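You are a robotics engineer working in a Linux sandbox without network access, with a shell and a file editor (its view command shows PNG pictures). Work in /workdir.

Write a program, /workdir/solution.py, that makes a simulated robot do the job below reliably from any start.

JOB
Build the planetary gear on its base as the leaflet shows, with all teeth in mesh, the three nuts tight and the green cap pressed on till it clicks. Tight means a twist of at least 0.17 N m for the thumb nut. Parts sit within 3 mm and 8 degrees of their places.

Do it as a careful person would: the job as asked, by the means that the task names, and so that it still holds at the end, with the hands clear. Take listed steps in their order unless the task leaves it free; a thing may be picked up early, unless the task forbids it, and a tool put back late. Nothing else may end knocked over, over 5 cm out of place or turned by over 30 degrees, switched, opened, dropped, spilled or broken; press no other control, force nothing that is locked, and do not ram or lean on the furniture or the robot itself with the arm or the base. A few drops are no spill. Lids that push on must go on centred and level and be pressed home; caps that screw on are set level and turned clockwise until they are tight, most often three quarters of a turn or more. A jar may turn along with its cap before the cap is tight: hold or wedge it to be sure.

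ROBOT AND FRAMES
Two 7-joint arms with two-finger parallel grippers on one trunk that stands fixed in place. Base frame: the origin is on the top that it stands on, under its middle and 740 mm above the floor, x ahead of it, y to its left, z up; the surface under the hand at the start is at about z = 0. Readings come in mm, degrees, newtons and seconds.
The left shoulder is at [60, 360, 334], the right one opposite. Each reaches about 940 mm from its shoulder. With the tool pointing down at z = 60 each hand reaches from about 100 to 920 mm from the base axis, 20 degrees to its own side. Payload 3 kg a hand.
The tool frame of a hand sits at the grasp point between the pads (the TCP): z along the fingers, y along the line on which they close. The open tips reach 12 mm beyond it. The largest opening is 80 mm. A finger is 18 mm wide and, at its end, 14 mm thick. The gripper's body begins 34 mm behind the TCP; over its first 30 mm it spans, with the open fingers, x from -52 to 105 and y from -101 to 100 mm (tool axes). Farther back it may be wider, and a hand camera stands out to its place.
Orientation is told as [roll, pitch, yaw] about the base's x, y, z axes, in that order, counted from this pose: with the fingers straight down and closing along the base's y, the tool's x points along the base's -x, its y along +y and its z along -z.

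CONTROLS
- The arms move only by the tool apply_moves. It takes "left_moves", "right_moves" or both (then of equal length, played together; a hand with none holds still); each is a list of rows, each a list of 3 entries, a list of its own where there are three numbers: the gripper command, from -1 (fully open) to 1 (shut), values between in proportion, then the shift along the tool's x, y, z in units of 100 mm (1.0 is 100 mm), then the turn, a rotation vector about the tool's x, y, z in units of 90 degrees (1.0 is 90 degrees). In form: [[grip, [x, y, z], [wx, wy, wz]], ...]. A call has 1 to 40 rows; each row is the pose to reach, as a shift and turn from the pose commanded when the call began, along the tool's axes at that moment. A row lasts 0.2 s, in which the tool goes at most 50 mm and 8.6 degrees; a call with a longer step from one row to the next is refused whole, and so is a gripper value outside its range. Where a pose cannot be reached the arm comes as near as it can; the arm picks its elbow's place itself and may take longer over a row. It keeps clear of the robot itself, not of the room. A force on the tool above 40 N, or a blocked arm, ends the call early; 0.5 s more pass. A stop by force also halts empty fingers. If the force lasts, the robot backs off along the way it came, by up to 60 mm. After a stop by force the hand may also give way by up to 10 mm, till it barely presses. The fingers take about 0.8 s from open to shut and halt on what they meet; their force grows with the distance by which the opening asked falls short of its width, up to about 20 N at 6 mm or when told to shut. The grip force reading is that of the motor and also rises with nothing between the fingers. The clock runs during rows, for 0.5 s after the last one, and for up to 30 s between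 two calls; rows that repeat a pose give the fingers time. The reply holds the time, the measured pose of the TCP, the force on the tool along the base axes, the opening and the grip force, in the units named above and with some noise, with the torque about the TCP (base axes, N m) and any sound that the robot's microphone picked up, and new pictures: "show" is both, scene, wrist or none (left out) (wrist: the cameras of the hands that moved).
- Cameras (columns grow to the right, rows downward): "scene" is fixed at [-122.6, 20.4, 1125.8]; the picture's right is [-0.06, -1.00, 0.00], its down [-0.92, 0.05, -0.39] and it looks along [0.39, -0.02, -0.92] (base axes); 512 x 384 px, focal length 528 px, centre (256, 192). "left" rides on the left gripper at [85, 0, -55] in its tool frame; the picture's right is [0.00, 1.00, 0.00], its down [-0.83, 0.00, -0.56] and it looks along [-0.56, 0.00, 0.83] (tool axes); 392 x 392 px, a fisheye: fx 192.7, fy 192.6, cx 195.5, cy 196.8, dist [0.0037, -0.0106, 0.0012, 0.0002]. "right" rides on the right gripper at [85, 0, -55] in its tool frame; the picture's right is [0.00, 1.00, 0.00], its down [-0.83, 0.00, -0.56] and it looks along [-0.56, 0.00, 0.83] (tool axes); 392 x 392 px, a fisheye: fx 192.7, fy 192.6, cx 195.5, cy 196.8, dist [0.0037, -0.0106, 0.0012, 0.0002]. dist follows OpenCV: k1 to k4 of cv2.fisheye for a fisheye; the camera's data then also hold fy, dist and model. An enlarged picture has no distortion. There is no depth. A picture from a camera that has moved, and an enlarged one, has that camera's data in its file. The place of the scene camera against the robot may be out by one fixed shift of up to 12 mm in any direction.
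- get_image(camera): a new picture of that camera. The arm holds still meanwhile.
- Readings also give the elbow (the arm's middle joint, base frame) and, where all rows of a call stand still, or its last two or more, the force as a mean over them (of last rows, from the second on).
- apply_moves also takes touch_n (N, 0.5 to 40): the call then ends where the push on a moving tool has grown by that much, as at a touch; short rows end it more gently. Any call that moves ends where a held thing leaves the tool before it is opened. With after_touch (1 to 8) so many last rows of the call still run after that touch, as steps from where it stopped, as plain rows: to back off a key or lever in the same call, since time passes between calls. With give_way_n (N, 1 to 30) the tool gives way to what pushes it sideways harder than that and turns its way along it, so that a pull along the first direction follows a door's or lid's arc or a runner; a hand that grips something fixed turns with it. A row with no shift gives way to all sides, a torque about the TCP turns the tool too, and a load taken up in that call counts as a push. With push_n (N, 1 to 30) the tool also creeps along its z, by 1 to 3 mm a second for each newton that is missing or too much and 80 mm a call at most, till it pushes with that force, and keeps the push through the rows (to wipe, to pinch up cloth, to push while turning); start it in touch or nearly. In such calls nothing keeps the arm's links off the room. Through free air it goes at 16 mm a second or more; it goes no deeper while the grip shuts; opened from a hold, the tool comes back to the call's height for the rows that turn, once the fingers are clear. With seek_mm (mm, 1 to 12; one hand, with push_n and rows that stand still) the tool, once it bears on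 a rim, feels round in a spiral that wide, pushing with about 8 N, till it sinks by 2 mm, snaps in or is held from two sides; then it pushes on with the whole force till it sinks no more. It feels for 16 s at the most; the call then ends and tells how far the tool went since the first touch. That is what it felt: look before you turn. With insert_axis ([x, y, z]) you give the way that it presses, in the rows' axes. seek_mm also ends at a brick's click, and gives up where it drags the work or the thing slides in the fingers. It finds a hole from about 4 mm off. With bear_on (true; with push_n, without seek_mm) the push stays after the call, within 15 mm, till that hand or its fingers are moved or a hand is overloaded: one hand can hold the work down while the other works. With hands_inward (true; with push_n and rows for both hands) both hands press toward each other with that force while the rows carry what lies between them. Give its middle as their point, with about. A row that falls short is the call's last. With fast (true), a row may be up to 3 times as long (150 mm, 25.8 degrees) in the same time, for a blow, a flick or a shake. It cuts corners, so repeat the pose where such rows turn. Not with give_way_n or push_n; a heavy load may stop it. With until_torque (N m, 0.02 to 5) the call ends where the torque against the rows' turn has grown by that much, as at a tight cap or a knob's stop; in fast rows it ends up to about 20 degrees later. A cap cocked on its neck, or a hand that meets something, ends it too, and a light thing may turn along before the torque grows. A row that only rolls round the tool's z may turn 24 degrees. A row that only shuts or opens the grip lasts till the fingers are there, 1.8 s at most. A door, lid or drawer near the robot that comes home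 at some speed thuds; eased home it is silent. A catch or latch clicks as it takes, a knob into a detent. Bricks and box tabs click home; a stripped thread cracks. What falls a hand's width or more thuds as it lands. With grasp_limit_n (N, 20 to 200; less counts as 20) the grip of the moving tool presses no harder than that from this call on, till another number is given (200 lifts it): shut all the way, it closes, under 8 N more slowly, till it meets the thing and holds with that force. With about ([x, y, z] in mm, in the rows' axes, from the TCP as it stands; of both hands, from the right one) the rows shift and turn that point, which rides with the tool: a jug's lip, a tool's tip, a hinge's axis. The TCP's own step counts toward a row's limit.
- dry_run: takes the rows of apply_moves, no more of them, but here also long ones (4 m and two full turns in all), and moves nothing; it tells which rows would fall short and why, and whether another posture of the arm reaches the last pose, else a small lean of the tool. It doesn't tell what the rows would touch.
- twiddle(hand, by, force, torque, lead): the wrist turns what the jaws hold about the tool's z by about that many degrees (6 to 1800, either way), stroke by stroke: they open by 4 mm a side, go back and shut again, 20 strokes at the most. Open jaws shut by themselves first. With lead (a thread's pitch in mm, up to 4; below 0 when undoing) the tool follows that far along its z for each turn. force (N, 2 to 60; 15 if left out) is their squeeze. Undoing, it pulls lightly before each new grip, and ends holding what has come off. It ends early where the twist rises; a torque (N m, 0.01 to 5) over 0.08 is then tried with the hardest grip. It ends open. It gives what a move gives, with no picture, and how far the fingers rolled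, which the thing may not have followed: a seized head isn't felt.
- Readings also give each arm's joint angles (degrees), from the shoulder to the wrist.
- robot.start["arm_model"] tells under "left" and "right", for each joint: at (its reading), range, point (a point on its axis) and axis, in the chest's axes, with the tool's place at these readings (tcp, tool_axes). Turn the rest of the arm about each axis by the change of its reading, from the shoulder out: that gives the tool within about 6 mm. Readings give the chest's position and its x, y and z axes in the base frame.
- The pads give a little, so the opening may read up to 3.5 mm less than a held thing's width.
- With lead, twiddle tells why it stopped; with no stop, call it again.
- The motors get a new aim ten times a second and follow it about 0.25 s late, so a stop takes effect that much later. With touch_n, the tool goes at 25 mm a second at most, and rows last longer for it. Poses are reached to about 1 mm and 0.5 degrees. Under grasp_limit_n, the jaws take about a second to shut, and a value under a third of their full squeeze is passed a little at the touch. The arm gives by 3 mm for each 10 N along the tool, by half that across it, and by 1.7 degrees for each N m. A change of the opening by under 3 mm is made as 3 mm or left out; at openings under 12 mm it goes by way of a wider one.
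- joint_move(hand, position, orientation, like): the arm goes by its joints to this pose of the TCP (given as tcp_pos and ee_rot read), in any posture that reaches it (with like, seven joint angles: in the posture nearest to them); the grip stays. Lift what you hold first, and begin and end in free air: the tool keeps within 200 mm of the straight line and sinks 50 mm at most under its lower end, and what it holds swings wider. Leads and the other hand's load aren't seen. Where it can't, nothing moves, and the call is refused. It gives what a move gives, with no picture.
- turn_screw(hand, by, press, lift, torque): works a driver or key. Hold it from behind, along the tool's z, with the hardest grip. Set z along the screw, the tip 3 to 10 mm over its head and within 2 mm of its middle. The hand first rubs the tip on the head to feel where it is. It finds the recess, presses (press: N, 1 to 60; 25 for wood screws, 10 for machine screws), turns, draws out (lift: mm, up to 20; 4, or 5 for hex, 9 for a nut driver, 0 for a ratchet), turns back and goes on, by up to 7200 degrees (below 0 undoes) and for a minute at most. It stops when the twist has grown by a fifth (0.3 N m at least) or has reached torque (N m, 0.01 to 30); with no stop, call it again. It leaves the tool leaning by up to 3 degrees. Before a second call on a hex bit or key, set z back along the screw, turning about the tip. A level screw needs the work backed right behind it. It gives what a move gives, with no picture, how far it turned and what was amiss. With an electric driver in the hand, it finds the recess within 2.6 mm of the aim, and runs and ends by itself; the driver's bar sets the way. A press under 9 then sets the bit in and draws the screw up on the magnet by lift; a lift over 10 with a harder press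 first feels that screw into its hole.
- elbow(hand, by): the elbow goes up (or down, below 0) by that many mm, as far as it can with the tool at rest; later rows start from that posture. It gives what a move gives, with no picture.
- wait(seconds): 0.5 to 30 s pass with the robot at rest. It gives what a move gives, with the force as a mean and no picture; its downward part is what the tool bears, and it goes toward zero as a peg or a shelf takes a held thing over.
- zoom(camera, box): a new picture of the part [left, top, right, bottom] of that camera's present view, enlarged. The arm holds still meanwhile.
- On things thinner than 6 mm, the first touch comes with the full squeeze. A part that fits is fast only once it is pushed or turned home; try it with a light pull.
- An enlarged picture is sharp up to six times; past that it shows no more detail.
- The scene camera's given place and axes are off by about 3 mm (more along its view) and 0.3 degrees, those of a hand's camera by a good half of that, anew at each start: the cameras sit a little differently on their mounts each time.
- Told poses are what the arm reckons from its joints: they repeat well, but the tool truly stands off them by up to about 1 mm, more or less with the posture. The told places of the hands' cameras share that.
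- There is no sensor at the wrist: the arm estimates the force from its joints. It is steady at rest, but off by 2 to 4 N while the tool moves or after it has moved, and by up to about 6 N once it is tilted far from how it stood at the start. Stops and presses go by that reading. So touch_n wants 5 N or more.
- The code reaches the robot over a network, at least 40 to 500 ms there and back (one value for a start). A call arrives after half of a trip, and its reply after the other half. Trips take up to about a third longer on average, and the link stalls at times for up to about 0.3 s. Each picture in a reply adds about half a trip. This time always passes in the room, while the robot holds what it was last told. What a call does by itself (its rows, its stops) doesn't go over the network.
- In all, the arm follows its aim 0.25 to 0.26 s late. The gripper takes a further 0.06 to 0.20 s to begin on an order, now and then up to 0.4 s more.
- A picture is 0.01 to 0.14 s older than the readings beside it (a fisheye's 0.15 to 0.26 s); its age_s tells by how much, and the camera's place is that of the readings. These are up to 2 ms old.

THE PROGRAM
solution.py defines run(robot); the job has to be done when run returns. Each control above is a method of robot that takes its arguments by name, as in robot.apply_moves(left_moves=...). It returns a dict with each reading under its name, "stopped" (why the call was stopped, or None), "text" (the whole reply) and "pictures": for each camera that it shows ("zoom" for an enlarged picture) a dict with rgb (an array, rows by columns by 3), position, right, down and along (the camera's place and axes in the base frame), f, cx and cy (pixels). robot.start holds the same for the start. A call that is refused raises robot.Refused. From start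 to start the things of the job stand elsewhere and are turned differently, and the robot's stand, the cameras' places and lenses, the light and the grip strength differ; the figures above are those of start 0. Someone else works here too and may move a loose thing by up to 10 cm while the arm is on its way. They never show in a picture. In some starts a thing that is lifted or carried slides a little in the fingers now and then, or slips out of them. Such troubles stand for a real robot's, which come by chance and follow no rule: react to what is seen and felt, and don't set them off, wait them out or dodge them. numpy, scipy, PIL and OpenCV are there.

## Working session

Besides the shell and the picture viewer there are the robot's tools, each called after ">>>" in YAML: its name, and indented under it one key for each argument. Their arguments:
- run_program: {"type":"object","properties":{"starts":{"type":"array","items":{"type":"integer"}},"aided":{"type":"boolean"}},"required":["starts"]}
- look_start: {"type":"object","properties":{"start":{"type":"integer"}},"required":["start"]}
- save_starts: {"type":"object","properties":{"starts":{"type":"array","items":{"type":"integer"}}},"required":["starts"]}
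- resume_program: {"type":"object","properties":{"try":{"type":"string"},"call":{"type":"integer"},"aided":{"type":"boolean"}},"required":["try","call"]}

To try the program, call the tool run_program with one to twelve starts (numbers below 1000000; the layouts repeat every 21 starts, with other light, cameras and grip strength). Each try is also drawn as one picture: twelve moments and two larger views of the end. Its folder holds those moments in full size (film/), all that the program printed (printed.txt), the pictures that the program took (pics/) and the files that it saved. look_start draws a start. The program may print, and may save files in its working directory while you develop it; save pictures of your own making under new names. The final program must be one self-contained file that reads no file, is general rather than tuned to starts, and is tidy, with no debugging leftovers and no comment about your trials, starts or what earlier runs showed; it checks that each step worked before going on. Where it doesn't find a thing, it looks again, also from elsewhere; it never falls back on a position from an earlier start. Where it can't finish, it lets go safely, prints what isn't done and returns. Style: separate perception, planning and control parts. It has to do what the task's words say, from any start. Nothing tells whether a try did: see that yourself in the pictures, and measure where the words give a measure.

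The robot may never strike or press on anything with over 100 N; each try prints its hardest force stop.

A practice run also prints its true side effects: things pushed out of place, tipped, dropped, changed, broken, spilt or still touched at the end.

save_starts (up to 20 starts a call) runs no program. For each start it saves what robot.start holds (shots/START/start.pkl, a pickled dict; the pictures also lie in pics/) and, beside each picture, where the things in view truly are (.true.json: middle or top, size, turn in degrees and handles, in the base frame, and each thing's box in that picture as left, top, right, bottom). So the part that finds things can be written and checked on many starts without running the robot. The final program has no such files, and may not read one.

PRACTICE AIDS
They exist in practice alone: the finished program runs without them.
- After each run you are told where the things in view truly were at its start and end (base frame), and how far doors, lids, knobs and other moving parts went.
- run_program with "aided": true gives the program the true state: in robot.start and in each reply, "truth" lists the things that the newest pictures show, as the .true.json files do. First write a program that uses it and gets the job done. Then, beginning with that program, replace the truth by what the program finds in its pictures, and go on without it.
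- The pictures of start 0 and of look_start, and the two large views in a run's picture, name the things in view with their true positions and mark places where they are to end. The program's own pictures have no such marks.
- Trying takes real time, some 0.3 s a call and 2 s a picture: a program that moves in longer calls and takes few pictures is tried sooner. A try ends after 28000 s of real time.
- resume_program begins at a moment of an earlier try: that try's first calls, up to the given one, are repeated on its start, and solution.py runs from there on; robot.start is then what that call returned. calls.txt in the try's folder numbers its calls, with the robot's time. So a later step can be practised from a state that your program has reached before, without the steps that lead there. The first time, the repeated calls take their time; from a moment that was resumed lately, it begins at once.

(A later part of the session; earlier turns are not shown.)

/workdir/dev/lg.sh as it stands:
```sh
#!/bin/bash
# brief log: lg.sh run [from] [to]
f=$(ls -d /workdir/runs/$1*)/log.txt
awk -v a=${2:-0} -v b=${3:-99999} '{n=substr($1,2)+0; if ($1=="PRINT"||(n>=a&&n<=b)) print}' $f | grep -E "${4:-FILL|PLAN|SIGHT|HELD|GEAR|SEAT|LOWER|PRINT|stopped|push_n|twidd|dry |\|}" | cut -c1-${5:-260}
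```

```bash
cd /workdir; ls runs | grep 016; for r in runs/016*; do echo "== $r"; grep -E "WALL (start|end)|late" $r/log.txt; ls -l --time-style=full-iso $r/log.txt | awk '{print $7}'; done; grep WALL runs/016_start13/log.txt; ps aux | head -20
```

```text
016_start10
016_start13
016_start14
016_start16
016_start2
016_start3
016_start4
016_start6
016_start7
== runs/016_start10
[0 0] WALL start 32.0 /workdir/runs/016_start10 4801 2
[0 0] late
18:13:17.073084011
== runs/016_start13
[0 0] WALL start 10.9 /workdir/runs/016_start13 4669 2
[669 1278] WALL end 62.2
18:43:29.207270134
== runs/016_start14
[0 0] WALL start 10.9 /workdir/runs/016_start14 4678 2
18:25:40.625115373
== runs/016_start16
[0 0] WALL start 25.0 /workdir/runs/016_start16 4731 2
[0 0] late
18:06:19.897066416
== runs/016_start2
[0 0] WALL start 21.1 /workdir/runs/016_start2 4695 2
[0 0] late
18:02:28.245056645
== runs/016_start3
[0 0] WALL start 29.9 /workdir/runs/016_start3 4766 2
[0 0] late
18:11:15.689078892
== runs/016_start4
[0 0] WALL start 31.4 /workdir/runs/016_start4 4783 2
[0 0] late
18:12:45.929082698
== runs/016_start6
[0 0] WALL start 21.2 /workdir/runs/016_start6 4703 2
[0 0] late
18:02:33.881056883
== runs/016_start7
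[0 0] WALL start 25.1 /workdir/runs/016_start7 4739 2
[0 0] late
18:06:27.181066723
[0 0] WALL start 10.9 /workdir/runs/016_start13 4669 2
[10 33] WALL 12.7 cpu 16
[33 65] WALL 15.2 cpu 17
[57 106] WALL 16.7 cpu 19
[83 155] WALL 18.6 cpu 22
[109 198] WALL 20.6 cpu 23
[132 230] WALL 22.8 cpu 25
[148 264] WALL 23.8 cpu 28
[171 297] WALL 25.9 cpu 29
[194 332] WALL 27.5 cpu 31
[216 364] WALL 28.2 cpu 33
[241 412] WALL 30.4 cpu 37
[255 441] WALL 31.4 cpu 42
[278 473] WALL 32.9 cpu 45
[292 505] WALL 34.0 cpu 52
[315 540] WALL 36.7 cpu 54
[331 574] WALL 37.8 cpu 56
[354 606] WALL 39.6 cpu 58
[379 649] WALL 40.6 cpu 60
[409 695] WALL 42.8 cpu 64
[448 807] WALL 46.1 cpu 66
[489 922] WALL 50.6 cpu 69
[530 1030] WALL 54.0 cpu 71
[607 1164] WALL 58.0 cpu 81
[638 1221] WALL 59.6 cpu 83
[669 1278] WALL end 62.2
USER       PID %CPU %MEM    VSZ   RSS TTY      STAT START   TIME COMMAND
root         1  0.2  0.3  67040 14504 ?        S<Ll 10:40   0:59 /process_api --firecracker-init --addr 0.0.0.0:2024 --max-ws-buffer-size 32768 --block-local-connections --log-vsock-port 5002 --control-vsock-port 5001 --listen-vsock-port 2024 --tcp-readiness-only --auth-required
root         2  0.0  0.0      0     0 ?        S    10:40   0:00 [kthreadd]
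root         3  0.0  0.0      0     0 ?        S    10:40   0:00 [pool_workqueue_release]
root         4  0.0  0.0      0     0 ?        I<   10:40   0:00 [kworker/R-rcu_gp]
root         5  0.0  0.0      0     0 ?        I<   10:40   0:00 [kworker/R-sync_wq]
root         6  0.0  0.0      0     0 ?        I<   10:40   0:00 [kworker/R-kvfree_rcu_reclaim]
root         7  0.0  0.0      0     0 ?        I<   10:40   0:00 [kworker/R-slub_flushwq]
root         8  0.0  0.0      0     0 ?        I<   10:40   0:00 [kworker/R-netns]
root        10  0.0  0.0      0     0 ?        I<   10:40   0:00 [kworker/0:0H-kblockd]
root        13  0.0  0.0      0     0 ?        I<   10:40   0:00 [kworker/R-mm_percpu_wq]
root        14  0.0  0.0      0     0 ?        S    10:40   0:00 [ksoftirqd/0]
root        15  0.0  0.0      0     0 ?        I    10:40   0:01 [rcu_preempt]
root        16  0.0  0.0      0     0 ?        S    10:40   0:00 [rcu_exp_par_gp_kthread_worker/0]
root        17  0.0  0.0      0     0 ?        S    10:40   0:00 [rcu_exp_gp_kthread_worker]
root        18  0.0  0.0      0     0 ?        S    10:40   0:00 [migration/0]
root        19  0.0  0.0      0     0 ?        I<   10:40   0:00 [kworker/R-vmap_drain]
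root        20  0.0  0.0      0     0 ?        I<   10:40   0:00 [kworker/R-vmap_drain_helpers]
root        21  0.0  0.0      0     0 ?        S    10:40   0:00 [cpuhp/0]
root        22  0.0  0.0      0     0 ?        S    10:40   0:00 [cpuhp/1]
```

```bash
cd /workdir; dev/lg.sh 016_start13 520 669 "." 250 | grep -v "zoom\|get_image" | sed -n '1,140p'
```

```text
[520 1003]   apply l 14  [257.3, -73.4, 97.6] [0.3, 0.0, 6.5] F [-0.8, 0.1, -0.1] T [-0.07, 0.21, -0.15] o 31.6 q [50, 14, 14, 142, -8, 25, 78]  
[521 1007]   apply l 14  [258.1, -73.9, 97.6] [-0.2, 0.0, 92.3] F [-1.5, -3.9, -0.8] T [-0.2, -0.23, 0.07] o 23.8 q [2, 30, 59, 138, -48, 35, -169]  
[522 1012]   apply l 14  [257.9, -73.0, 97.3] [0.3, -0.3, 6.7] F [-2.1, 1.6, -0.1] T [-0.28, -0.01, -0.01] o 31.6 q [51, 14, 13, 142, -9, 25, 78]  
[523 1015]   apply l 11  [257.0, -74.1, 97.9] [-0.1, 0.5, -170.5] F [-1.7, -1.7, -0.2] T [0.03, -0.03, -0.12] o 24.3 q [19, 20, 43, 140, -31, 28, -83] stopped in row 11 (left hand): the force on the tool passed its limit at 40 N (the readings are fro
[524 1018]   apply l 11  [257.8, -74.2, 97.4] [0.1, -0.3, 17.9] F [-1.0, -0.7, 0.1] T [-0.03, 0.09, -0.11] o 31.3 q [53, 14, 12, 142, -8, 24, 89]  stops so far: 1, the hardest at 40 N
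[525 1022]   apply l 11  [257.0, -73.6, 97.2] [-0.3, 0.5, 171.8] F [-1.6, 2.3, 0.9] T [-0.16, -0.12, -0.09] o 23.8 q [15, 21, 46, 140, -34, 29, -98]  stops so far: 1, the hardest at 40 N
[526 1024]   apply l 6  [257.5, -74.2, 96.7] [0.5, 0.3, -107.5] F [-0.7, 1.1, -1.0] T [-0.23, 0.1, -0.04] o 31.8 q [31, 17, 32, 141, -22, 26, -26]  stops so far: 1, the hardest at 40 N
[527 1026]   apply l 16 {'until_torque': 0.17} [257.9, -74.7, 96.6] [0.4, 0.2, -108.7] F [-0.5, -0.2, -0.7] T [-0.16, 0.2, -0.14] o 24.1 q [30, 17, 32, 141, -22, 26, -27] stopped in row 4 (left hand): the torque grew by the amount asked; the commande
[528 1026] GEAR cpu 0.4 base 0.84 [294.26  -9.41   1.87] yaw -0.30 tilt 0.15 moved [-0.52 -0.01 -0.13]
[528 1026]        ring 2 0.81 (1.6,-0.2) 0.3 | bridge 0.89 (0.9,0.4) 0.3
[529 1028]   apply l 1  [258.0, -74.7, 96.6] [0.5, 0.2, -108.7] F [-0.5, 0.6, -0.9] T [-0.15, 0.15, -0.09] o 31.0 q [30, 17, 32, 141, -22, 26, -27]  stops so far: 1, the hardest at 40 N
[530 1030]   apply l 4  [257.6, -74.5, 124.5] [0.5, 0.2, -108.7] F [-1.3, -1.0, -0.7] T [0.14, 0.1, -0.01] o 31.0 q [28, 12, 36, 142, -16, 29, -31]  stops so far: 1, the hardest at 40 N
[530 1030] WALL 54.0 cpu 71
[530 1030] === FILL ['wheel']
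[532 1030] PLAN wheel left cost 3.0 lean 0.0 [564.08 279.8   29.5 ] [510.  -9.  30. -61.] -> [296.03  -8.78 102.37] [438. -57. 102.  -3.]
[533 1036]   apply l 21  [563.9, 280.6, 80.0] [0.1, 0.1, -69.9] F [-0.4, -0.6, -0.3] T [-0.06, 0.12, -0.05] o 67.0 q [-3, 21, 11, 135, -10, 25, -54]  stops so far: 1, the hardest at 40 N
[534 1036] SIGHT wheel support 0.85 [563.68 280.55   0.  ] yaw 6.0 tilt 0.0 moved [-0.41  0.75  0.  ]
[536 1036] PLAN wheel left cost 3.1 lean 0.0 [563.68 280.55  29.5 ] [510.  -9.  29. -65.] -> [296.03  -8.78 102.37] [438. -57. 102. -33.]
[537 1039]   apply l 7  [563.9, 281.3, 76.5] [0.2, 0.2, -73.9] F [-2.3, 1.4, 0.2] T [-0.22, -0.09, 0.08] o 67.0 q [-4, 21, 11, 135, -11, 24, -57]  stops so far: 1, the hardest at 40 N
[538 1040]   apply l 2  [564.0, 280.8, 65.9] [0.2, 0.2, -73.9] F [-1.9, -0.2, -0.4] T [-0.03, -0.14, 0.13] o 67.0 q [-3, 23, 11, 134, -11, 23, -57]  stops so far: 1, the hardest at 40 N
[539 1043]   apply l 8 {'touch_n': 8.0} [563.6, 280.7, 29.4] [0.1, 0.2, -73.9] F [-1.0, -0.2, -0.6] T [-0.23, 0.08, -0.02] o 67.0 q [-2, 28, 9, 133, -14, 19, -55]  stops so far: 1, the hardest at 40 N
[540 1045]   apply l 2  [563.8, 280.6, 29.9] [0.1, -0.2, -73.9] F [-1.4, 0.1, 0.5] T [-0.17, 0.05, -0.11] o 50.5 q [-2, 28, 9, 133, -13, 19, -56]  stops so far: 1, the hardest at 40 N
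[541 1051]   apply l 23  [296.4, -8.4, 130.8] [0.2, -0.2, -89.8] F [-2.3, -0.7, -0.5] T [-0.01, -0.05, -0.03] o 50.5 q [19, 5, 37, 150, -7, 26, -28]  stops so far: 1, the hardest at 40 N
[542 1052]   apply l 1  [296.6, -8.1, 126.1] [0.2, -0.2, -89.7] F [-1.3, 0.3, -1.7] T [-0.09, -0.06, -0.04] o 50.5 q [19, 6, 37, 150, -8, 26, -27]  stops so far: 1, the hardest at 40 N
[543 1052]    HELD wheel 0.84  shift [-0.71 -0.1   0.  ] turn [ 0.08 -0.18  0.  ]
[543 1052] GEAR cpu 0.6 base 0.00 [294.8   -8.94   2.56] yaw -0.20 tilt 0.15 moved [0.02 0.46 0.56]
[543 1052]        ring 1 0.68 (0.6,0.4) 0.3 | p1c 0.61 (0.9,0.5) -0.9 | p1b 0.71 (0.8,0.3) 1.2 | sun 1 0.82 (1.5,-0.5) -0.5 | carrier 2 0.89 (1.9,0.2) 0.5 | ring 2 0.75 (1.2,-0.2) 0.1 | p2c 0.83 (1.9,-0.2) -0.6 | p2a 1.00 (1.9,0.4) 1.1 | p2b 0.86 (2.
[543 1052] SEAT [296.97  -8.32 103.46] [  0.18  -0.02 -89.27]
[544 1054]   apply l 2  [296.2, -8.0, 115.7] [0.2, -0.2, -89.3] F [-1.3, -0.2, -1.0] T [-0.05, 0.07, -0.02] o 50.5 q [20, 8, 36, 149, -11, 24, -24]  stops so far: 1, the hardest at 40 N
[545 1056]   apply l 3  [296.6, -8.0, 111.5] [0.2, -0.2, -89.3] F [-0.9, 0.7, -0.4] T [-0.05, 0.13, -0.05] o 50.5 q [20, 9, 35, 149, -13, 24, -23]  stops so far: 1, the hardest at 40 N
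[546 1058]   apply l 6 {'touch_n': 5.0} [296.1, -8.3, 109.1] [0.2, -0.2, -89.3] F [-1.7, 0.5, 0.2] T [0.0, 0.17, -0.02] o 50.5 q [20, 9, 35, 149, -13, 23, -22] stopped in row 5 (left hand): the force on the tool changed by as much stops so far: 1, th
[546 1058] LOWER short 5.64 off [-0.87  0.02  5.64]
[547 1059]   apply l 1  [297.2, -7.6, 115.1] [0.2, -0.2, -89.3] F [-1.0, 1.4, -1.0] T [-0.15, 0.06, -0.09] o 50.5 q [20, 8, 36, 149, -11, 24, -24]  stops so far: 1, the hardest at 40 N
[547 1059] SEAT [296.97  -8.32 103.46] [  0.18  -0.02 -69.27]
[548 1061]   apply l 7  [297.5, -8.4, 116.0] [0.1, 0.0, -69.4] F [-2.4, 0.5, -0.8] T [-0.08, -0.2, -0.02] o 50.5 q [22, 8, 33, 149, -10, 25, -5]  stops so far: 1, the hardest at 40 N
[549 1062]   apply l 3  [297.1, -8.4, 111.2] [0.1, 0.0, -69.5] F [-2.3, 1.0, -0.7] T [-0.1, -0.08, 0.06] o 50.5 q [23, 9, 33, 149, -12, 24, -4]  stops so far: 1, the hardest at 40 N
[550 1064]   apply l 6 {'touch_n': 5.0} [297.2, -8.9, 109.9] [0.1, 0.0, -69.5] F [-1.5, 0.2, -0.3] T [-0.1, -0.01, 0.08] o 50.5 q [23, 9, 32, 149, -12, 24, -3] stopped in row 5 (left hand): the force on the tool changed by as much stops so far: 1, th
[550 1064] LOWER short 6.44 off [ 0.23 -0.58  6.44]
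[551 1065]   apply l 1  [297.1, -8.5, 115.8] [0.1, 0.0, -69.5] F [-1.7, -0.1, -0.5] T [-0.14, -0.05, -0.11] o 50.5 q [22, 8, 33, 149, -10, 25, -5]  stops so far: 1, the hardest at 40 N
[551 1065] SEAT [296.97  -8.32 103.46] [   0.18   -0.02 -109.27]
[552 1069]   apply l 14  [297.0, -8.3, 114.7] [0.1, 0.0, -108.8] F [-1.4, -0.8, -0.8] T [-0.03, -0.11, 0.02] o 50.5 q [17, 8, 38, 149, -13, 25, -42]  stops so far: 1, the hardest at 40 N
[553 1070]   apply l 2  [296.9, -8.6, 112.0] [0.1, 0.1, -109.2] F [-1.8, -0.1, -1.7] T [-0.12, -0.16, -0.04] o 50.5 q [18, 9, 37, 149, -14, 24, -42]  stops so far: 1, the hardest at 40 N
[554 1072]   apply l 7 {'touch_n': 5.0} [296.9, -8.4, 109.5] [0.1, 0.1, -109.2] F [-0.9, -0.2, -0.6] T [-0.14, 0.05, 0.05] o 50.5 q [18, 10, 37, 149, -14, 24, -42] stopped in row 5 (left hand): the force on the tool changed by as much stops so far: 1
[554 1072] LOWER short 6.04 off [-0.07 -0.08  6.04]
[555 1073]   apply l 1  [296.8, -8.3, 115.5] [0.1, 0.0, -109.2] F [-2.5, -1.0, -1.2] T [-0.1, -0.12, -0.07] o 50.5 q [17, 8, 38, 149, -12, 25, -43]  stops so far: 1, the hardest at 40 N
[556 1075]   apply l 7  [297.7, -9.6, 125.0] [0.1, 0.0, -89.2] F [-1.5, 0.7, -0.9] T [0.0, -0.03, -0.09] o 50.5 q [19, 6, 37, 149, -9, 26, -26]  stops so far: 1, the hardest at 40 N
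[557 1075]    HELD wheel 0.84  shift [-0.72 -0.1   0.01] turn [ 0.07 -0.22  0.  ]
[557 1075] GEAR cpu 0.6 base 0.00 [294.8   -8.9    2.45] yaw -0.19 tilt 0.16 moved [0.02 0.5  0.45]
[557 1075]        ring 1 0.73 (0.6,0.4) 0.3 | p1c 0.85 (1.0,0.5) -1.6 | p1b 0.93 (0.6,-0.0) 0.2 | sun 1 0.80 (1.5,-0.5) -1.0 | carrier 2 1.00 (2.0,0.2) 0.4 | ring 2 0.78 (1.3,-0.1) 0.1 | p2c 0.79 (2.3,0.3) -3.1 | p2a 0.98 (2.0,0.5) 0.9 | p2b 0.83 (2.
[557 1075] SEAT [297.06  -8.33 103.36] [  0.17   0.02 -89.21]
[558 1078]   apply l 2  [296.5, -8.4, 115.2] [0.1, 0.0, -89.3] F [-1.5, 0.3, -1.1] T [-0.09, 0.01, -0.08] o 50.5 q [20, 8, 36, 149, -12, 24, -24]  stops so far: 1, the hardest at 40 N
[559 1079]   apply l 2  [297.2, -8.0, 111.3] [0.1, 0.0, -89.3] F [-2.1, -0.1, -1.1] T [-0.09, -0.08, -0.05] o 50.5 q [20, 9, 35, 149, -13, 24, -23]  stops so far: 1, the hardest at 40 N
[560 1081]   apply l 6 {'touch_n': 5.0} [297.1, -7.9, 109.9] [0.1, 0.0, -89.3] F [-2.0, -0.3, 0.2] T [-0.01, -0.1, -0.03] o 50.5 q [20, 9, 35, 149, -13, 24, -23] stopped in row 3 (left hand): the force on the tool changed by as much stops so far: 1, 
[560 1081] LOWER short 6.54 off [0.04 0.43 6.54]
[561 1082]   apply l 1  [297.2, -8.0, 115.9] [0.1, -0.1, -89.3] F [-0.3, 0.1, -0.4] T [-0.24, 0.19, -0.19] o 50.5 q [20, 8, 36, 149, -11, 25, -24]  stops so far: 1, the hardest at 40 N
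[561 1082] SEAT [297.06  -8.33 103.36] [  0.17   0.02 -69.21]
[562 1084]   apply l 7  [297.3, -7.8, 115.2] [0.5, 0.0, -69.1] F [-0.9, 0.3, -1.3] T [-0.11, -0.13, 0.0] o 50.5 q [23, 8, 33, 149, -11, 25, -4]  stops so far: 1, the hardest at 40 N
[563 1085]   apply l 2  [296.9, -8.4, 111.1] [0.5, 0.0, -69.2] F [-1.5, -0.2, -0.3] T [-0.03, -0.11, -0.02] o 50.5 q [23, 8, 32, 149, -12, 24, -3]  stops so far: 1, the hardest at 40 N
[564 1087]   apply l 6 {'touch_n': 5.0} [297.1, -8.8, 110.0] [0.5, 0.0, -69.2] F [-2.6, -0.6, 0.9] T [-0.01, -0.13, -0.01] o 50.5 q [23, 9, 32, 149, -13, 24, -2] stopped in row 4 (left hand): the force on the tool changed by as much stops so far: 1, 
[564 1087] LOWER short 6.64 off [ 0.04 -0.47  6.64]
[565 1088]   apply l 1  [297.2, -8.6, 115.7] [0.5, 0.0, -69.2] F [-1.8, -0.4, -1.0] T [-0.02, -0.08, 0.04] o 50.5 q [23, 8, 33, 149, -11, 25, -4]  stops so far: 1, the hardest at 40 N
[565 1088] SEAT [297.06  -8.33 103.36] [   0.17    0.02 -109.21]
[566 1091]   apply l 14  [296.9, -8.8, 115.3] [0.0, 0.0, -109.1] F [-1.6, -0.7, -1.4] T [-0.05, -0.13, -0.01] o 50.5 q [17, 8, 38, 149, -12, 25, -43]  stops so far: 1, the hardest at 40 N
[567 1093]   apply l 2  [296.8, -8.7, 111.2] [0.0, 0.0, -109.0] F [-1.6, -0.4, -0.2] T [-0.02, -0.25, -0.04] o 50.5 q [18, 9, 38, 149, -14, 24, -42]  stops so far: 1, the hardest at 40 N
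[568 1094]   apply l 6 {'touch_n': 5.0} [296.3, -8.6, 109.1] [0.0, 0.0, -109.0] F [-1.0, -0.5, 0.4] T [0.06, -0.02, -0.06] o 50.5 q [18, 10, 37, 149, -14, 24, -41] stopped in row 5 (left hand): the force on the tool changed by as much stops so far: 1
[568 1094] LOWER short 5.74 off [-0.76 -0.27  5.74]
[569 1096]   apply l 1  [297.3, -8.0, 115.5] [0.0, 0.0, -109.0] F [-2.4, 0.2, -1.1] T [-0.15, -0.24, -0.14] o 50.5 q [17, 8, 38, 149, -12, 25, -43]  stops so far: 1, the hardest at 40 N
[570 1098]   apply l 7  [297.2, -9.0, 125.1] [0.3, -0.4, -89.1] F [-1.9, 0.9, -0.2] T [-0.11, 0.18, 0.11] o 50.5 q [19, 6, 37, 150, -9, 25, -26]  stops so far: 1, the hardest at 40 N
[571 1098]    HELD wheel 0.88  shift [-0.79 -0.1   0.06] turn [ 0.07 -0.29  0.  ]
[571 1098] GEAR cpu 0.6 base 0.00 [294.56  -9.01   2.51] yaw -0.21 tilt 0.17 moved [-0.22  0.39  0.51]
[571 1098]        ring 1 0.74 (0.6,0.4) 0.3 | p1c 0.83 (1.1,0.7) -0.7 | p1b 0.86 (0.5,-0.4) -1.2 | sun 1 0.80 (1.5,-0.5) -1.2 | carrier 2 0.82 (2.0,0.3) 0.6 | ring 2 0.78 (1.3,-0.1) 0.0 | p2c 0.74 (2.3,0.4) -3.3 | p2a 0.99 (2.0,0.5) 0.9 | p2b 0.84 (2
[571 1098] SEAT [296.88  -7.43 103.48] [  0.17   0.09 -89.22]
[572 1101]   apply l 2  [296.6, -7.9, 115.7] [0.1, 0.0, -89.1] F [-2.3, 0.0, -0.5] T [0.03, 0.09, 0.03] o 50.5 q [20, 8, 36, 149, -11, 25, -24]  stops so far: 1, the hardest at 40 N
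[573 1102]   apply l 3  [296.8, -7.7, 111.3] [0.1, 0.0, -89.1] F [-2.7, 1.0, -1.5] T [-0.19, 0.0, 0.05] o 50.5 q [20, 9, 35, 149, -13, 24, -23]  stops so far: 1, the hardest at 40 N
[574 1104]   apply l 6 {'touch_n': 5.0} [296.5, -7.8, 109.7] [0.1, 0.0, -89.1] F [-2.3, 0.2, -0.8] T [-0.06, 0.01, 0.01] o 50.5 q [20, 9, 35, 149, -13, 24, -22] stopped in row 4 (left hand): the force on the tool changed by as much stops so far: 1, t
[574 1104] LOWER short 6.22 off [-0.38 -0.37  6.22]
[575 1105]   apply l 1  [296.8, -7.3, 115.7] [0.1, 0.0, -89.1] F [-0.8, 0.0, -1.5] T [-0.03, 0.05, -0.11] o 50.5 q [20, 8, 36, 149, -11, 25, -24]  stops so far: 1, the hardest at 40 N
[575 1105] SEAT [296.88  -7.43 103.48] [  0.17   0.09 -69.22]
[576 1107]   apply l 7  [296.6, -7.2, 115.3] [0.1, 0.0, -69.5] F [-2.2, 0.0, -0.4] T [-0.14, -0.04, -0.08] o 50.5 q [22, 8, 33, 149, -10, 24, -5]  stops so far: 1, the hardest at 40 N
[577 1108]   apply l 2  [296.5, -7.1, 111.2] [0.1, 0.0, -69.5] F [-2.2, 0.2, -0.9] T [-0.11, -0.12, -0.11] o 50.5 q [22, 8, 33, 149, -12, 24, -4]  stops so far: 1, the hardest at 40 N
[578 1110]   apply l 6 {'touch_n': 5.0} [296.6, -7.1, 109.8] [0.1, 0.0, -69.6] F [-2.3, -1.5, 0.9] T [-0.01, -0.08, -0.22] o 50.5 q [22, 9, 33, 149, -12, 24, -4] stopped in row 3 (left hand): the force on the tool changed by as much stops so far: 1, 
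[578 1110] LOWER short 6.32 off [-0.28  0.33  6.32]
[579 1111]   apply l 1  [296.5, -7.3, 116.2] [0.1, 0.0, -69.5] F [-1.2, 0.3, -0.3] T [-0.25, 0.08, -0.16] o 50.5 q [22, 8, 34, 149, -10, 25, -5]  stops so far: 1, the hardest at 40 N
[579 1111] SEAT [296.88  -7.43 103.48] [   0.17    0.09 -109.22]
[580 1115]   apply l 14  [296.6, -7.3, 115.3] [0.1, 0.1, -108.9] F [-2.0, 1.1, -1.5] T [-0.2, -0.04, 0.09] o 50.5 q [17, 8, 38, 149, -12, 25, -43]  stops so far: 1, the hardest at 40 N
[581 1116]   apply l 2  [297.0, -8.1, 111.7] [0.1, 0.1, -109.4] F [-2.1, -0.3, -0.2] T [-0.11, -0.04, 0.09] o 50.5 q [17, 9, 38, 149, -14, 24, -42]  stops so far: 1, the hardest at 40 N
[582 1118]   apply l 6 {'touch_n': 5.0} [297.4, -7.8, 110.0] [0.1, 0.1, -109.4] F [-2.0, -0.4, 0.0] T [-0.03, 0.03, 0.05] o 50.5 q [18, 9, 37, 149, -14, 24, -42] stopped in row 4 (left hand): the force on the tool changed by as much stops so far: 1, 
[582 1118] LOWER short 6.52 off [ 0.52 -0.37  6.52]
[583 1119]   apply l 1  [297.3, -7.6, 115.8] [0.1, 0.1, -109.4] F [-1.7, 1.2, -0.7] T [-0.18, 0.05, 0.07] o 50.4 q [17, 8, 38, 149, -13, 25, -43]  stops so far: 1, the hardest at 40 N
[584 1121]   apply l 7  [298.2, -9.0, 124.9] [0.1, 0.1, -89.3] F [-1.6, 0.0, -0.9] T [-0.09, 0.09, -0.02] o 50.4 q [19, 6, 37, 149, -9, 26, -26]  stops so far: 1, the hardest at 40 N
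[585 1121]    HELD wheel 0.84  shift [-0.72 -0.1   0.05] turn [ 0.06 -0.18  0.  ]
[585 1121] GEAR cpu 0.6 base 0.75 [294.94  -8.88   2.28] yaw -0.11 tilt 0.21 moved [0.16 0.52 0.28]
[585 1121]        ring 1 0.76 (0.6,0.4) 0.2 | p1c 0.87 (1.1,0.4) -0.5 | p1b 0.92 (0.2,-0.4) -1.9 | sun 1 1.00 (1.4,-0.6) -1.0 | ring 2 0.76 (1.3,-0.1) -0.0 | p2c 0.88 (2.2,0.4) -3.4 | p2a 0.99 (2.1,0.4) 0.8 | p2b 0.82 (2.3,0.0) 0.3 | sun 2 0.87 (2.4,
[585 1121] SEAT [297.24  -9.35 103.22] [  0.16  -0.02 -89.32]
[586 1124]   apply l 2  [297.4, -9.4, 115.1] [0.1, 0.1, -89.3] F [-1.4, 0.8, -0.4] T [-0.16, -0.12, -0.01] o 50.4 q [20, 8, 36, 149, -12, 25, -23]  stops so far: 1, the hardest at 40 N
[587 1125]   apply l 2  [297.6, -9.3, 110.6] [0.1, 0.1, -89.2] F [-0.9, 0.5, -1.1] T [-0.1, 0.07, 0.15] o 50.4 q [20, 9, 35, 149, -13, 24, -22]  stops so far: 1, the hardest at 40 N
[588 1126]   apply l 6 {'touch_n': 5.0} [297.3, -9.2, 109.9] [0.1, 0.1, -89.2] F [-1.8, -0.1, -0.7] T [-0.11, -0.1, 0.09] o 50.4 q [20, 9, 35, 149, -13, 24, -22] stopped in row 3 (left hand): the force on the tool changed by as much stops so far: 1, 
[588 1126] LOWER short 6.68 off [0.06 0.15 6.68]
[589 1127]   apply l 1  [297.0, -9.6, 115.4] [0.1, 0.1, -89.2] F [-2.4, -0.4, -0.7] T [0.0, -0.12, -0.08] o 50.4 q [20, 8, 36, 149, -12, 25, -23]  stops so far: 1, the hardest at 40 N
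[589 1127] SEAT [297.24  -9.35 103.22] [  0.16  -0.02 -69.32]
[590 1130]   apply l 7  [296.8, -9.1, 115.5] [0.3, -0.2, -69.2] F [-1.6, 1.6, -1.3] T [-0.26, -0.2, 0.09] o 50.4 q [22, 8, 33, 149, -11, 24, -4]  stops so far: 1, the hardest at 40 N
[591 1131]   apply l 3  [296.9, -9.1, 111.4] [0.3, -0.3, -69.2] F [-3.0, 0.6, -0.9] T [-0.17, -0.25, 0.13] o 50.4 q [23, 9, 33, 149, -12, 24, -3]  stops so far: 1, the hardest at 40 N
[592 1132]   apply l 6 {'touch_n': 5.0} [296.9, -9.0, 109.6] [0.3, -0.3, -69.2] F [-2.2, 0.0, 0.6] T [-0.15, -0.22, 0.24] o 50.4 q [23, 9, 32, 149, -13, 23, -3] stopped in row 3 (left hand): the force on the tool changed by as much stops so far: 1, t
[592 1132] LOWER short 6.38 off [-0.34  0.35  6.38]
[593 1134]   apply l 1  [297.0, -8.8, 115.6] [0.3, -0.2, -69.2] F [-1.7, -0.9, -1.4] T [-0.16, -0.16, 0.02] o 50.4 q [22, 8, 33, 149, -11, 24, -4]  stops so far: 1, the hardest at 40 N
[593 1134] SEAT [297.24  -9.35 103.22] [   0.16   -0.02 -109.32]
[594 1137]   apply l 14  [296.9, -8.9, 115.2] [0.2, -0.1, -109.3] F [-1.8, -0.3, -0.7] T [-0.19, -0.06, -0.13] o 50.4 q [17, 8, 38, 149, -13, 24, -43]  stops so far: 1, the hardest at 40 N
[595 1138]   apply l 2  [297.1, -9.4, 111.4] [0.2, -0.2, -109.3] F [-2.5, 0.1, 0.0] T [-0.03, -0.15, -0.12] o 50.4 q [17, 9, 38, 149, -14, 24, -42]  stops so far: 1, the hardest at 40 N
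[596 1140]   apply l 6 {'touch_n': 5.0} [297.9, -9.7, 109.8] [0.2, -0.2, -109.2] F [-2.3, 0.3, 0.3] T [-0.03, -0.13, -0.06] o 50.4 q [18, 10, 37, 149, -15, 24, -42] stopped in row 4 (left hand): the force on the tool changed by as much stops so far: 
[596 1140] LOWER short 6.58 off [ 0.66 -0.35  6.58]
[597 1141]   apply l 1  [297.5, -9.4, 115.0] [0.2, -0.1, -109.2] F [-1.1, -0.5, -0.8] T [0.02, 0.02, -0.2] o 50.4 q [17, 8, 38, 149, -13, 24, -43]  stops so far: 1, the hardest at 40 N
PRINT Trouble: the wheel does not go into its place.
[598 1145]   apply l 14  [300.6, 131.0, 60.5] [-0.1, 0.0, -95.6] F [-1.3, -0.1, -1.3] T [-0.03, -0.12, -0.01] o 50.4 q [10, 8, 27, 166, -25, 8, -34]  stops so far: 1, the hardest at 40 N
[599 1148]   apply l 8 {'touch_n': 6.0} [300.4, 130.8, 30.1] [0.0, 0.0, -95.6] F [-1.5, 0.4, -0.2] T [-0.17, -0.02, -0.04] o 50.4 q [25, 15, 8, 162, -42, 3, -21] stopped in row 8 (left hand): the force on the tool changed by as much stops so far: 1, 
[600 1149]   apply l 1  [300.4, 130.8, 30.1] [0.0, 0.0, -95.6] F [-1.6, 0.4, -0.4] T [-0.16, -0.04, -0.04] o 58.3 q [25, 15, 8, 162, -42, 3, -21]  stops so far: 1, the hardest at 40 N
[601 1151]   apply l 5  [299.9, 131.2, 74.9] [-0.1, 0.0, -95.5] F [-1.4, -0.6, 0.4] T [-0.08, -0.06, -0.06] o 58.3 q [3, 3, 37, 167, -11, 10, -44]  stops so far: 1, the hardest at 40 N
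[602 1152]   apply l 1  [300.0, 131.1, 75.0] [0.0, 0.0, -95.6] F [-1.3, -0.6, 0.3] T [-0.07, -0.08, -0.05] o 65.4 q [3, 3, 37, 167, -11, 10, -44]  stops so far: 1, the hardest at 40 N
[603 1155]   apply l 9  [299.2, 131.1, 200.0] [-0.1, 0.0, -95.6] F [-1.6, -0.5, -0.7] T [-0.1, -0.17, -0.19] o 65.4 q [14, -30, 34, 166, 25, 42, -70]  stops so far: 1, the hardest at 40 N
[604 1160]   apply l 19  [430.4, 298.9, 330.5] [0.0, 20.1, -0.3] F [-0.9, 1.6, -0.8] T [-0.4, 0.09, 0.21] o 80.0 q [-27, -21, 32, 135, 12, 84, -2]  stops so far: 1, the hardest at 40 N
[605 1164]   apply r 15  [429.4, -299.6, 330.0] [-0.3, 20.1, -0.1] F [0.2, 1.8, 1.0] T [-0.16, -0.08, 0.07] o 79.6 q [16, -18, -7, 135, 1, 82, 9]  stops so far: 1, the hardest at 40 N
[607 1164] SURVEY base [294.81  -8.94   2.28] yaw -0.1 tilt 0.0 leaflet [504. -15.   4.] [('wheel', [299.0, 129.0], 0), ('cap', [462.0, 474.0], 0)]
[607 1164] WALL 58.0 cpu 81
[607 1164] === FILL ['wheel']
[608 1174]   apply r 15  [342.3, -643.0, 300.1] [0.1, 0.0, -45.1] F [-0.7, 1.9, 0.2] T [-0.2, 0.03, 0.01] o 79.6 q [-13, -27, -30, 148, -16, 57, 13]  stops so far: 1, the hardest at 40 N
[610 1174] PLAN wheel left cost 3.1 lean 0.0 [298.59 129.03  29.5 ] [332. -44.  30. -36.] -> [297.22  -8.99 102.78] [439. -57. 103. -32.]
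[611 1179]   apply l 17  [298.1, 129.2, 79.4] [0.3, 0.1, -80.1] F [-2.4, -0.3, 0.8] T [-0.1, -0.01, -0.09] o 67.0 q [-6, 2, 48, 168, -9, 11, -29]  stops so far: 1, the hardest at 40 N
[612 1179] SIGHT wheel support 0.85 [300.67 130.45   0.  ] yaw 5.3 tilt 0.0 moved [2.08 1.42 0.  ]
[614 1179] PLAN wheel left cost 2.9 lean 0.0 [300.67 130.45  29.5 ] [332. -44.  29. -41.] -> [297.22  -8.99 102.78] [439. -57. 103.  18.]
[615 1182]   apply l 7  [300.2, 130.5, 75.8] [0.2, 0.1, -84.7] F [-0.9, -0.2, 0.2] T [0.01, 0.05, -0.17] o 67.0 q [-6, 4, 45, 167, -16, 10, -30]  stops so far: 1, the hardest at 40 N
[616 1184]   apply l 2  [300.8, 130.7, 65.7] [0.3, 0.1, -84.7] F [-1.9, -0.5, -1.0] T [0.06, 0.05, -0.04] o 67.0 q [-1, 7, 37, 166, -29, 9, -21]  stops so far: 1, the hardest at 40 N
[617 1186]   apply l 8 {'touch_n': 8.0} [300.8, 130.5, 29.6] [0.3, 0.1, -84.7] F [-1.1, -0.2, 0.8] T [-0.15, 0.07, 0.01] o 67.0 q [13, 17, 17, 160, -57, 6, 1]  stops so far: 1, the hardest at 40 N
[618 1188]   apply l 2  [300.8, 130.3, 29.5] [-0.1, -0.1, -84.6] F [-1.3, -0.4, 0.1] T [-0.15, 0.02, -0.01] o 51.3 q [12, 17, 18, 160, -56, 6, 0]  stops so far: 1, the hardest at 40 N
[619 1192]   apply l 16  [297.6, -10.3, 129.1] [0.1, 0.0, -39.4] F [-2.4, 0.1, -1.7] T [-0.24, 0.01, -0.09] o 51.3 q [-9, 11, 63, 148, -20, 28, 33]  stops so far: 1, the hardest at 40 N
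[620 1194]   apply l 1  [296.9, -9.3, 123.7] [0.2, 0.0, -39.5] F [-1.6, 1.2, 0.5] T [-0.33, -0.06, 0.07] o 51.3 q [-7, 12, 61, 148, -23, 28, 34]  stops so far: 1, the hardest at 40 N
[621 1194]    HELD wheel 0.89  shift [-0.44  0.03  0.  ] turn [ 0.01 -0.45 -0.  ]
[621 1194] GEAR cpu 0.5 base 0.00 [294.16  -9.35   2.34] yaw -0.40 tilt 0.16 moved [-0.62  0.05  0.34]
[621 1194]        ring 1 0.65 (0.8,0.6) 0.1 | carrier 2 0.86 (2.0,0.1) -0.6 | ring 2 0.73 (1.4,0.0) -0.1 | p2a 0.90 (2.0,0.4) 1.1 | p2b 0.93 (2.3,0.0) 0.7 | sun 2 0.84 (2.4,-0.0) 1.0 | bridge 0.92 (0.4,0.2) 0.3
[621 1194] SEAT [296.65  -9.24 102.84] [ -0.09   0.35 -39.25]
[622 1196]   apply l 2  [296.8, -9.8, 114.7] [-0.3, 0.2, -39.4] F [-1.8, 0.1, -1.3] T [-0.1, -0.02, 0.09] o 51.3 q [-5, 14, 58, 148, -26, 27, 36]  stops so far: 1, the hardest at 40 N
[623 1198]   apply l 2  [296.5, -9.6, 110.5] [-0.1, 0.6, -39.1] F [-2.9, 0.1, -0.3] T [-0.08, -0.06, 0.05] o 51.3 q [-4, 15, 56, 148, -27, 27, 38]  stops so far: 1, the hardest at 40 N
```

```bash
cd /workdir; grep -E "DROP|LANDED|PRINT" runs/016_start14/log.txt | cut -c1-220; grep -n "force\b.*40\|above 40\|stopped in row" runs/016_start13/log.txt | cut -c1-330 | grep -v "touch_n\|until_torque" | head
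```

```text
[0 0] DROP EXPERIMENT 14
[24 50] DROP planet 1a from [342.49 434.06   0.  ] released at [349.55 423.87  33.01] speed [  63. -106.    3.]
[29 60]    LANDED planet gear [344.0, 431.0, 9.0] [41.0, 41.0, 18.0] -91.0 0 away 9
[43 82] DROP nut a from [ 437.74 -460.34    0.  ] released at [ 448.23 -145.67   81.3 ] speed [-77. 184.  45.]
[62 116] DROP sun 1 from [414.46 341.82   0.  ] released at [420.47 257.06  40.7 ] speed [ -23. -215.    0.]
[67 126]    LANDED sun gear [420.0, 262.0, 12.0] [41.0, 41.0, 25.0] -84.0 0 away 5
[79 140] DROP bush from [463.57 288.8    0.  ] released at [447.6  207.37  45.32] speed [ -72. -200.    0.]
[84 152]    LANDED bronze bush [453.0, 225.0, 5.0] [28.0, 28.0, 9.0] -87.0 0 away 18
[96 167] DROP cap from [416.59 472.07   0.  ] released at [416.02 472.41  37.4 ] speed [ 28. -64.   0.]
[113 196] DROP planet 2a from [338.35 339.17   0.  ] released at [364.19 259.08  40.84] speed [  20. -210.   15.]
[118 206]    LANDED planet gear [358.0, 287.0, 9.0] [41.0, 41.0, 18.0] -70.0 0 away 29
[130 221] DROP nut b from [456.52 399.9    0.  ] released at [449.08 314.22  40.96] speed [ -50. -197.   50.]
[149 253] DROP sun 2 from [ 364.7  -466.15    0.  ] released at [ 410.45 -225.55   49.05] speed [-46. 202.  34.]
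[154 263]    LANDED sun gear [415.0, -244.0, 21.0] [41.0, 41.0, 25.0] -45.0 30 away 19
[168 288] DROP wheel from [529.49 358.16   0.  ] released at [524.35 314.58  98.09] speed [ -24. -124.  159.]
[172 295]    LANDED white handwheel [592.0, 303.0, 14.0] [52.0, 52.0, 28.0] -130.0 180 away 69
[185 318] DROP planet 1b from [ 307.51 -376.22    0.  ] released at [ 316.76 -383.14   49.51] speed [ 89. -73.   0.]
[190 328]    LANDED planet gear [314.0, -379.0, 9.0] [41.0, 41.0, 18.0] -90.0 0 away 5
[202 344] DROP nut c from [407.32  12.59   0.  ] released at [406.17  12.59 102.34] speed [ 0.  0. 63.]
[207 353]    LANDED thumb nut [407.0, 12.0, 7.0] [25.0, 25.0, 13.0] -91.0 0 away 1
[221 381] DROP planet 2b from [240.66 344.88   0.  ] released at [253.82 345.69  50.14] speed [135.  11.   0.]
[226 392]    LANDED planet gear [251.0, 354.0, 9.0] [41.0, 41.0, 18.0] -122.0 0 away 9
[240 415] DROP carrier 1 from [ 437.68 -179.77    0.  ] released at [ 438.34 -179.19   41.  ] speed [-28.  59.   0.]
[245 425]    LANDED planet carrier [429.0, -177.0, 11.0] [81.0, 72.0, 22.0] -108.0 0 away 10
[256 444] DROP planet 1c from [ 210.38 -419.47    0.  ] released at [ 246.22 -443.08   49.11] speed [ 167. -132.   -0.]
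[261 454]    LANDED planet gear [248.0, -416.0, 9.0] [41.0, 41.0, 18.0] -91.0 0 away 27
[272 469] DROP planet 2c from [ 213.72 -314.53    0.  ] released at [ 213.69 -314.53   41.58] speed [ 0.  0. 42.]
[277 479]    LANDED planet gear [218.0, -288.0, 9.0] [41.0, 41.0, 18.0] -84.0 0 away 27
[289 495] DROP bridge from [ 451.88 -332.07    0.  ] released at [ 435.09 -204.82   54.57] speed [-75. 199.  22.]
[294 505]    LANDED top bridge [458.0, -229.0, 17.0] [147.0, 130.0, 16.0] -89.0 10 away 33
[309 534] DROP carrier 2 from [380.97 208.67   0.  ] released at [377.27 169.68  48.73] speed [ -39. -196.    0.]
[314 543]    LANDED planet carrier [372.0, 188.0, 11.0] [81.0, 72.0, 22.0] -104.0 0 away 19
[326 561] DROP ring 1 from [ 248.49 -169.19    0.  ] released at [ 248.53 -169.03   95.14] speed [ 0.  0. 60.]
[331 571]    LANDED ring gear [259.0, -167.0, 13.0] [147.0, 150.0, 25.0] -66.0 0 away 11
637:[523 1015]   apply l 11  [257.0, -74.1, 97.9] [-0.1, 0.5, -170.5] F [-1.7, -1.7, -0.2] T [0.03, -0.03, -0.12] o 24.3 q [19, 20, 43, 140, -31, 28, -83] stopped in row 11 (left hand): the force on the tool passed its limit at 40 N (the readings are from after the stop); the commanded pose is now the measured one stops so far: 
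```

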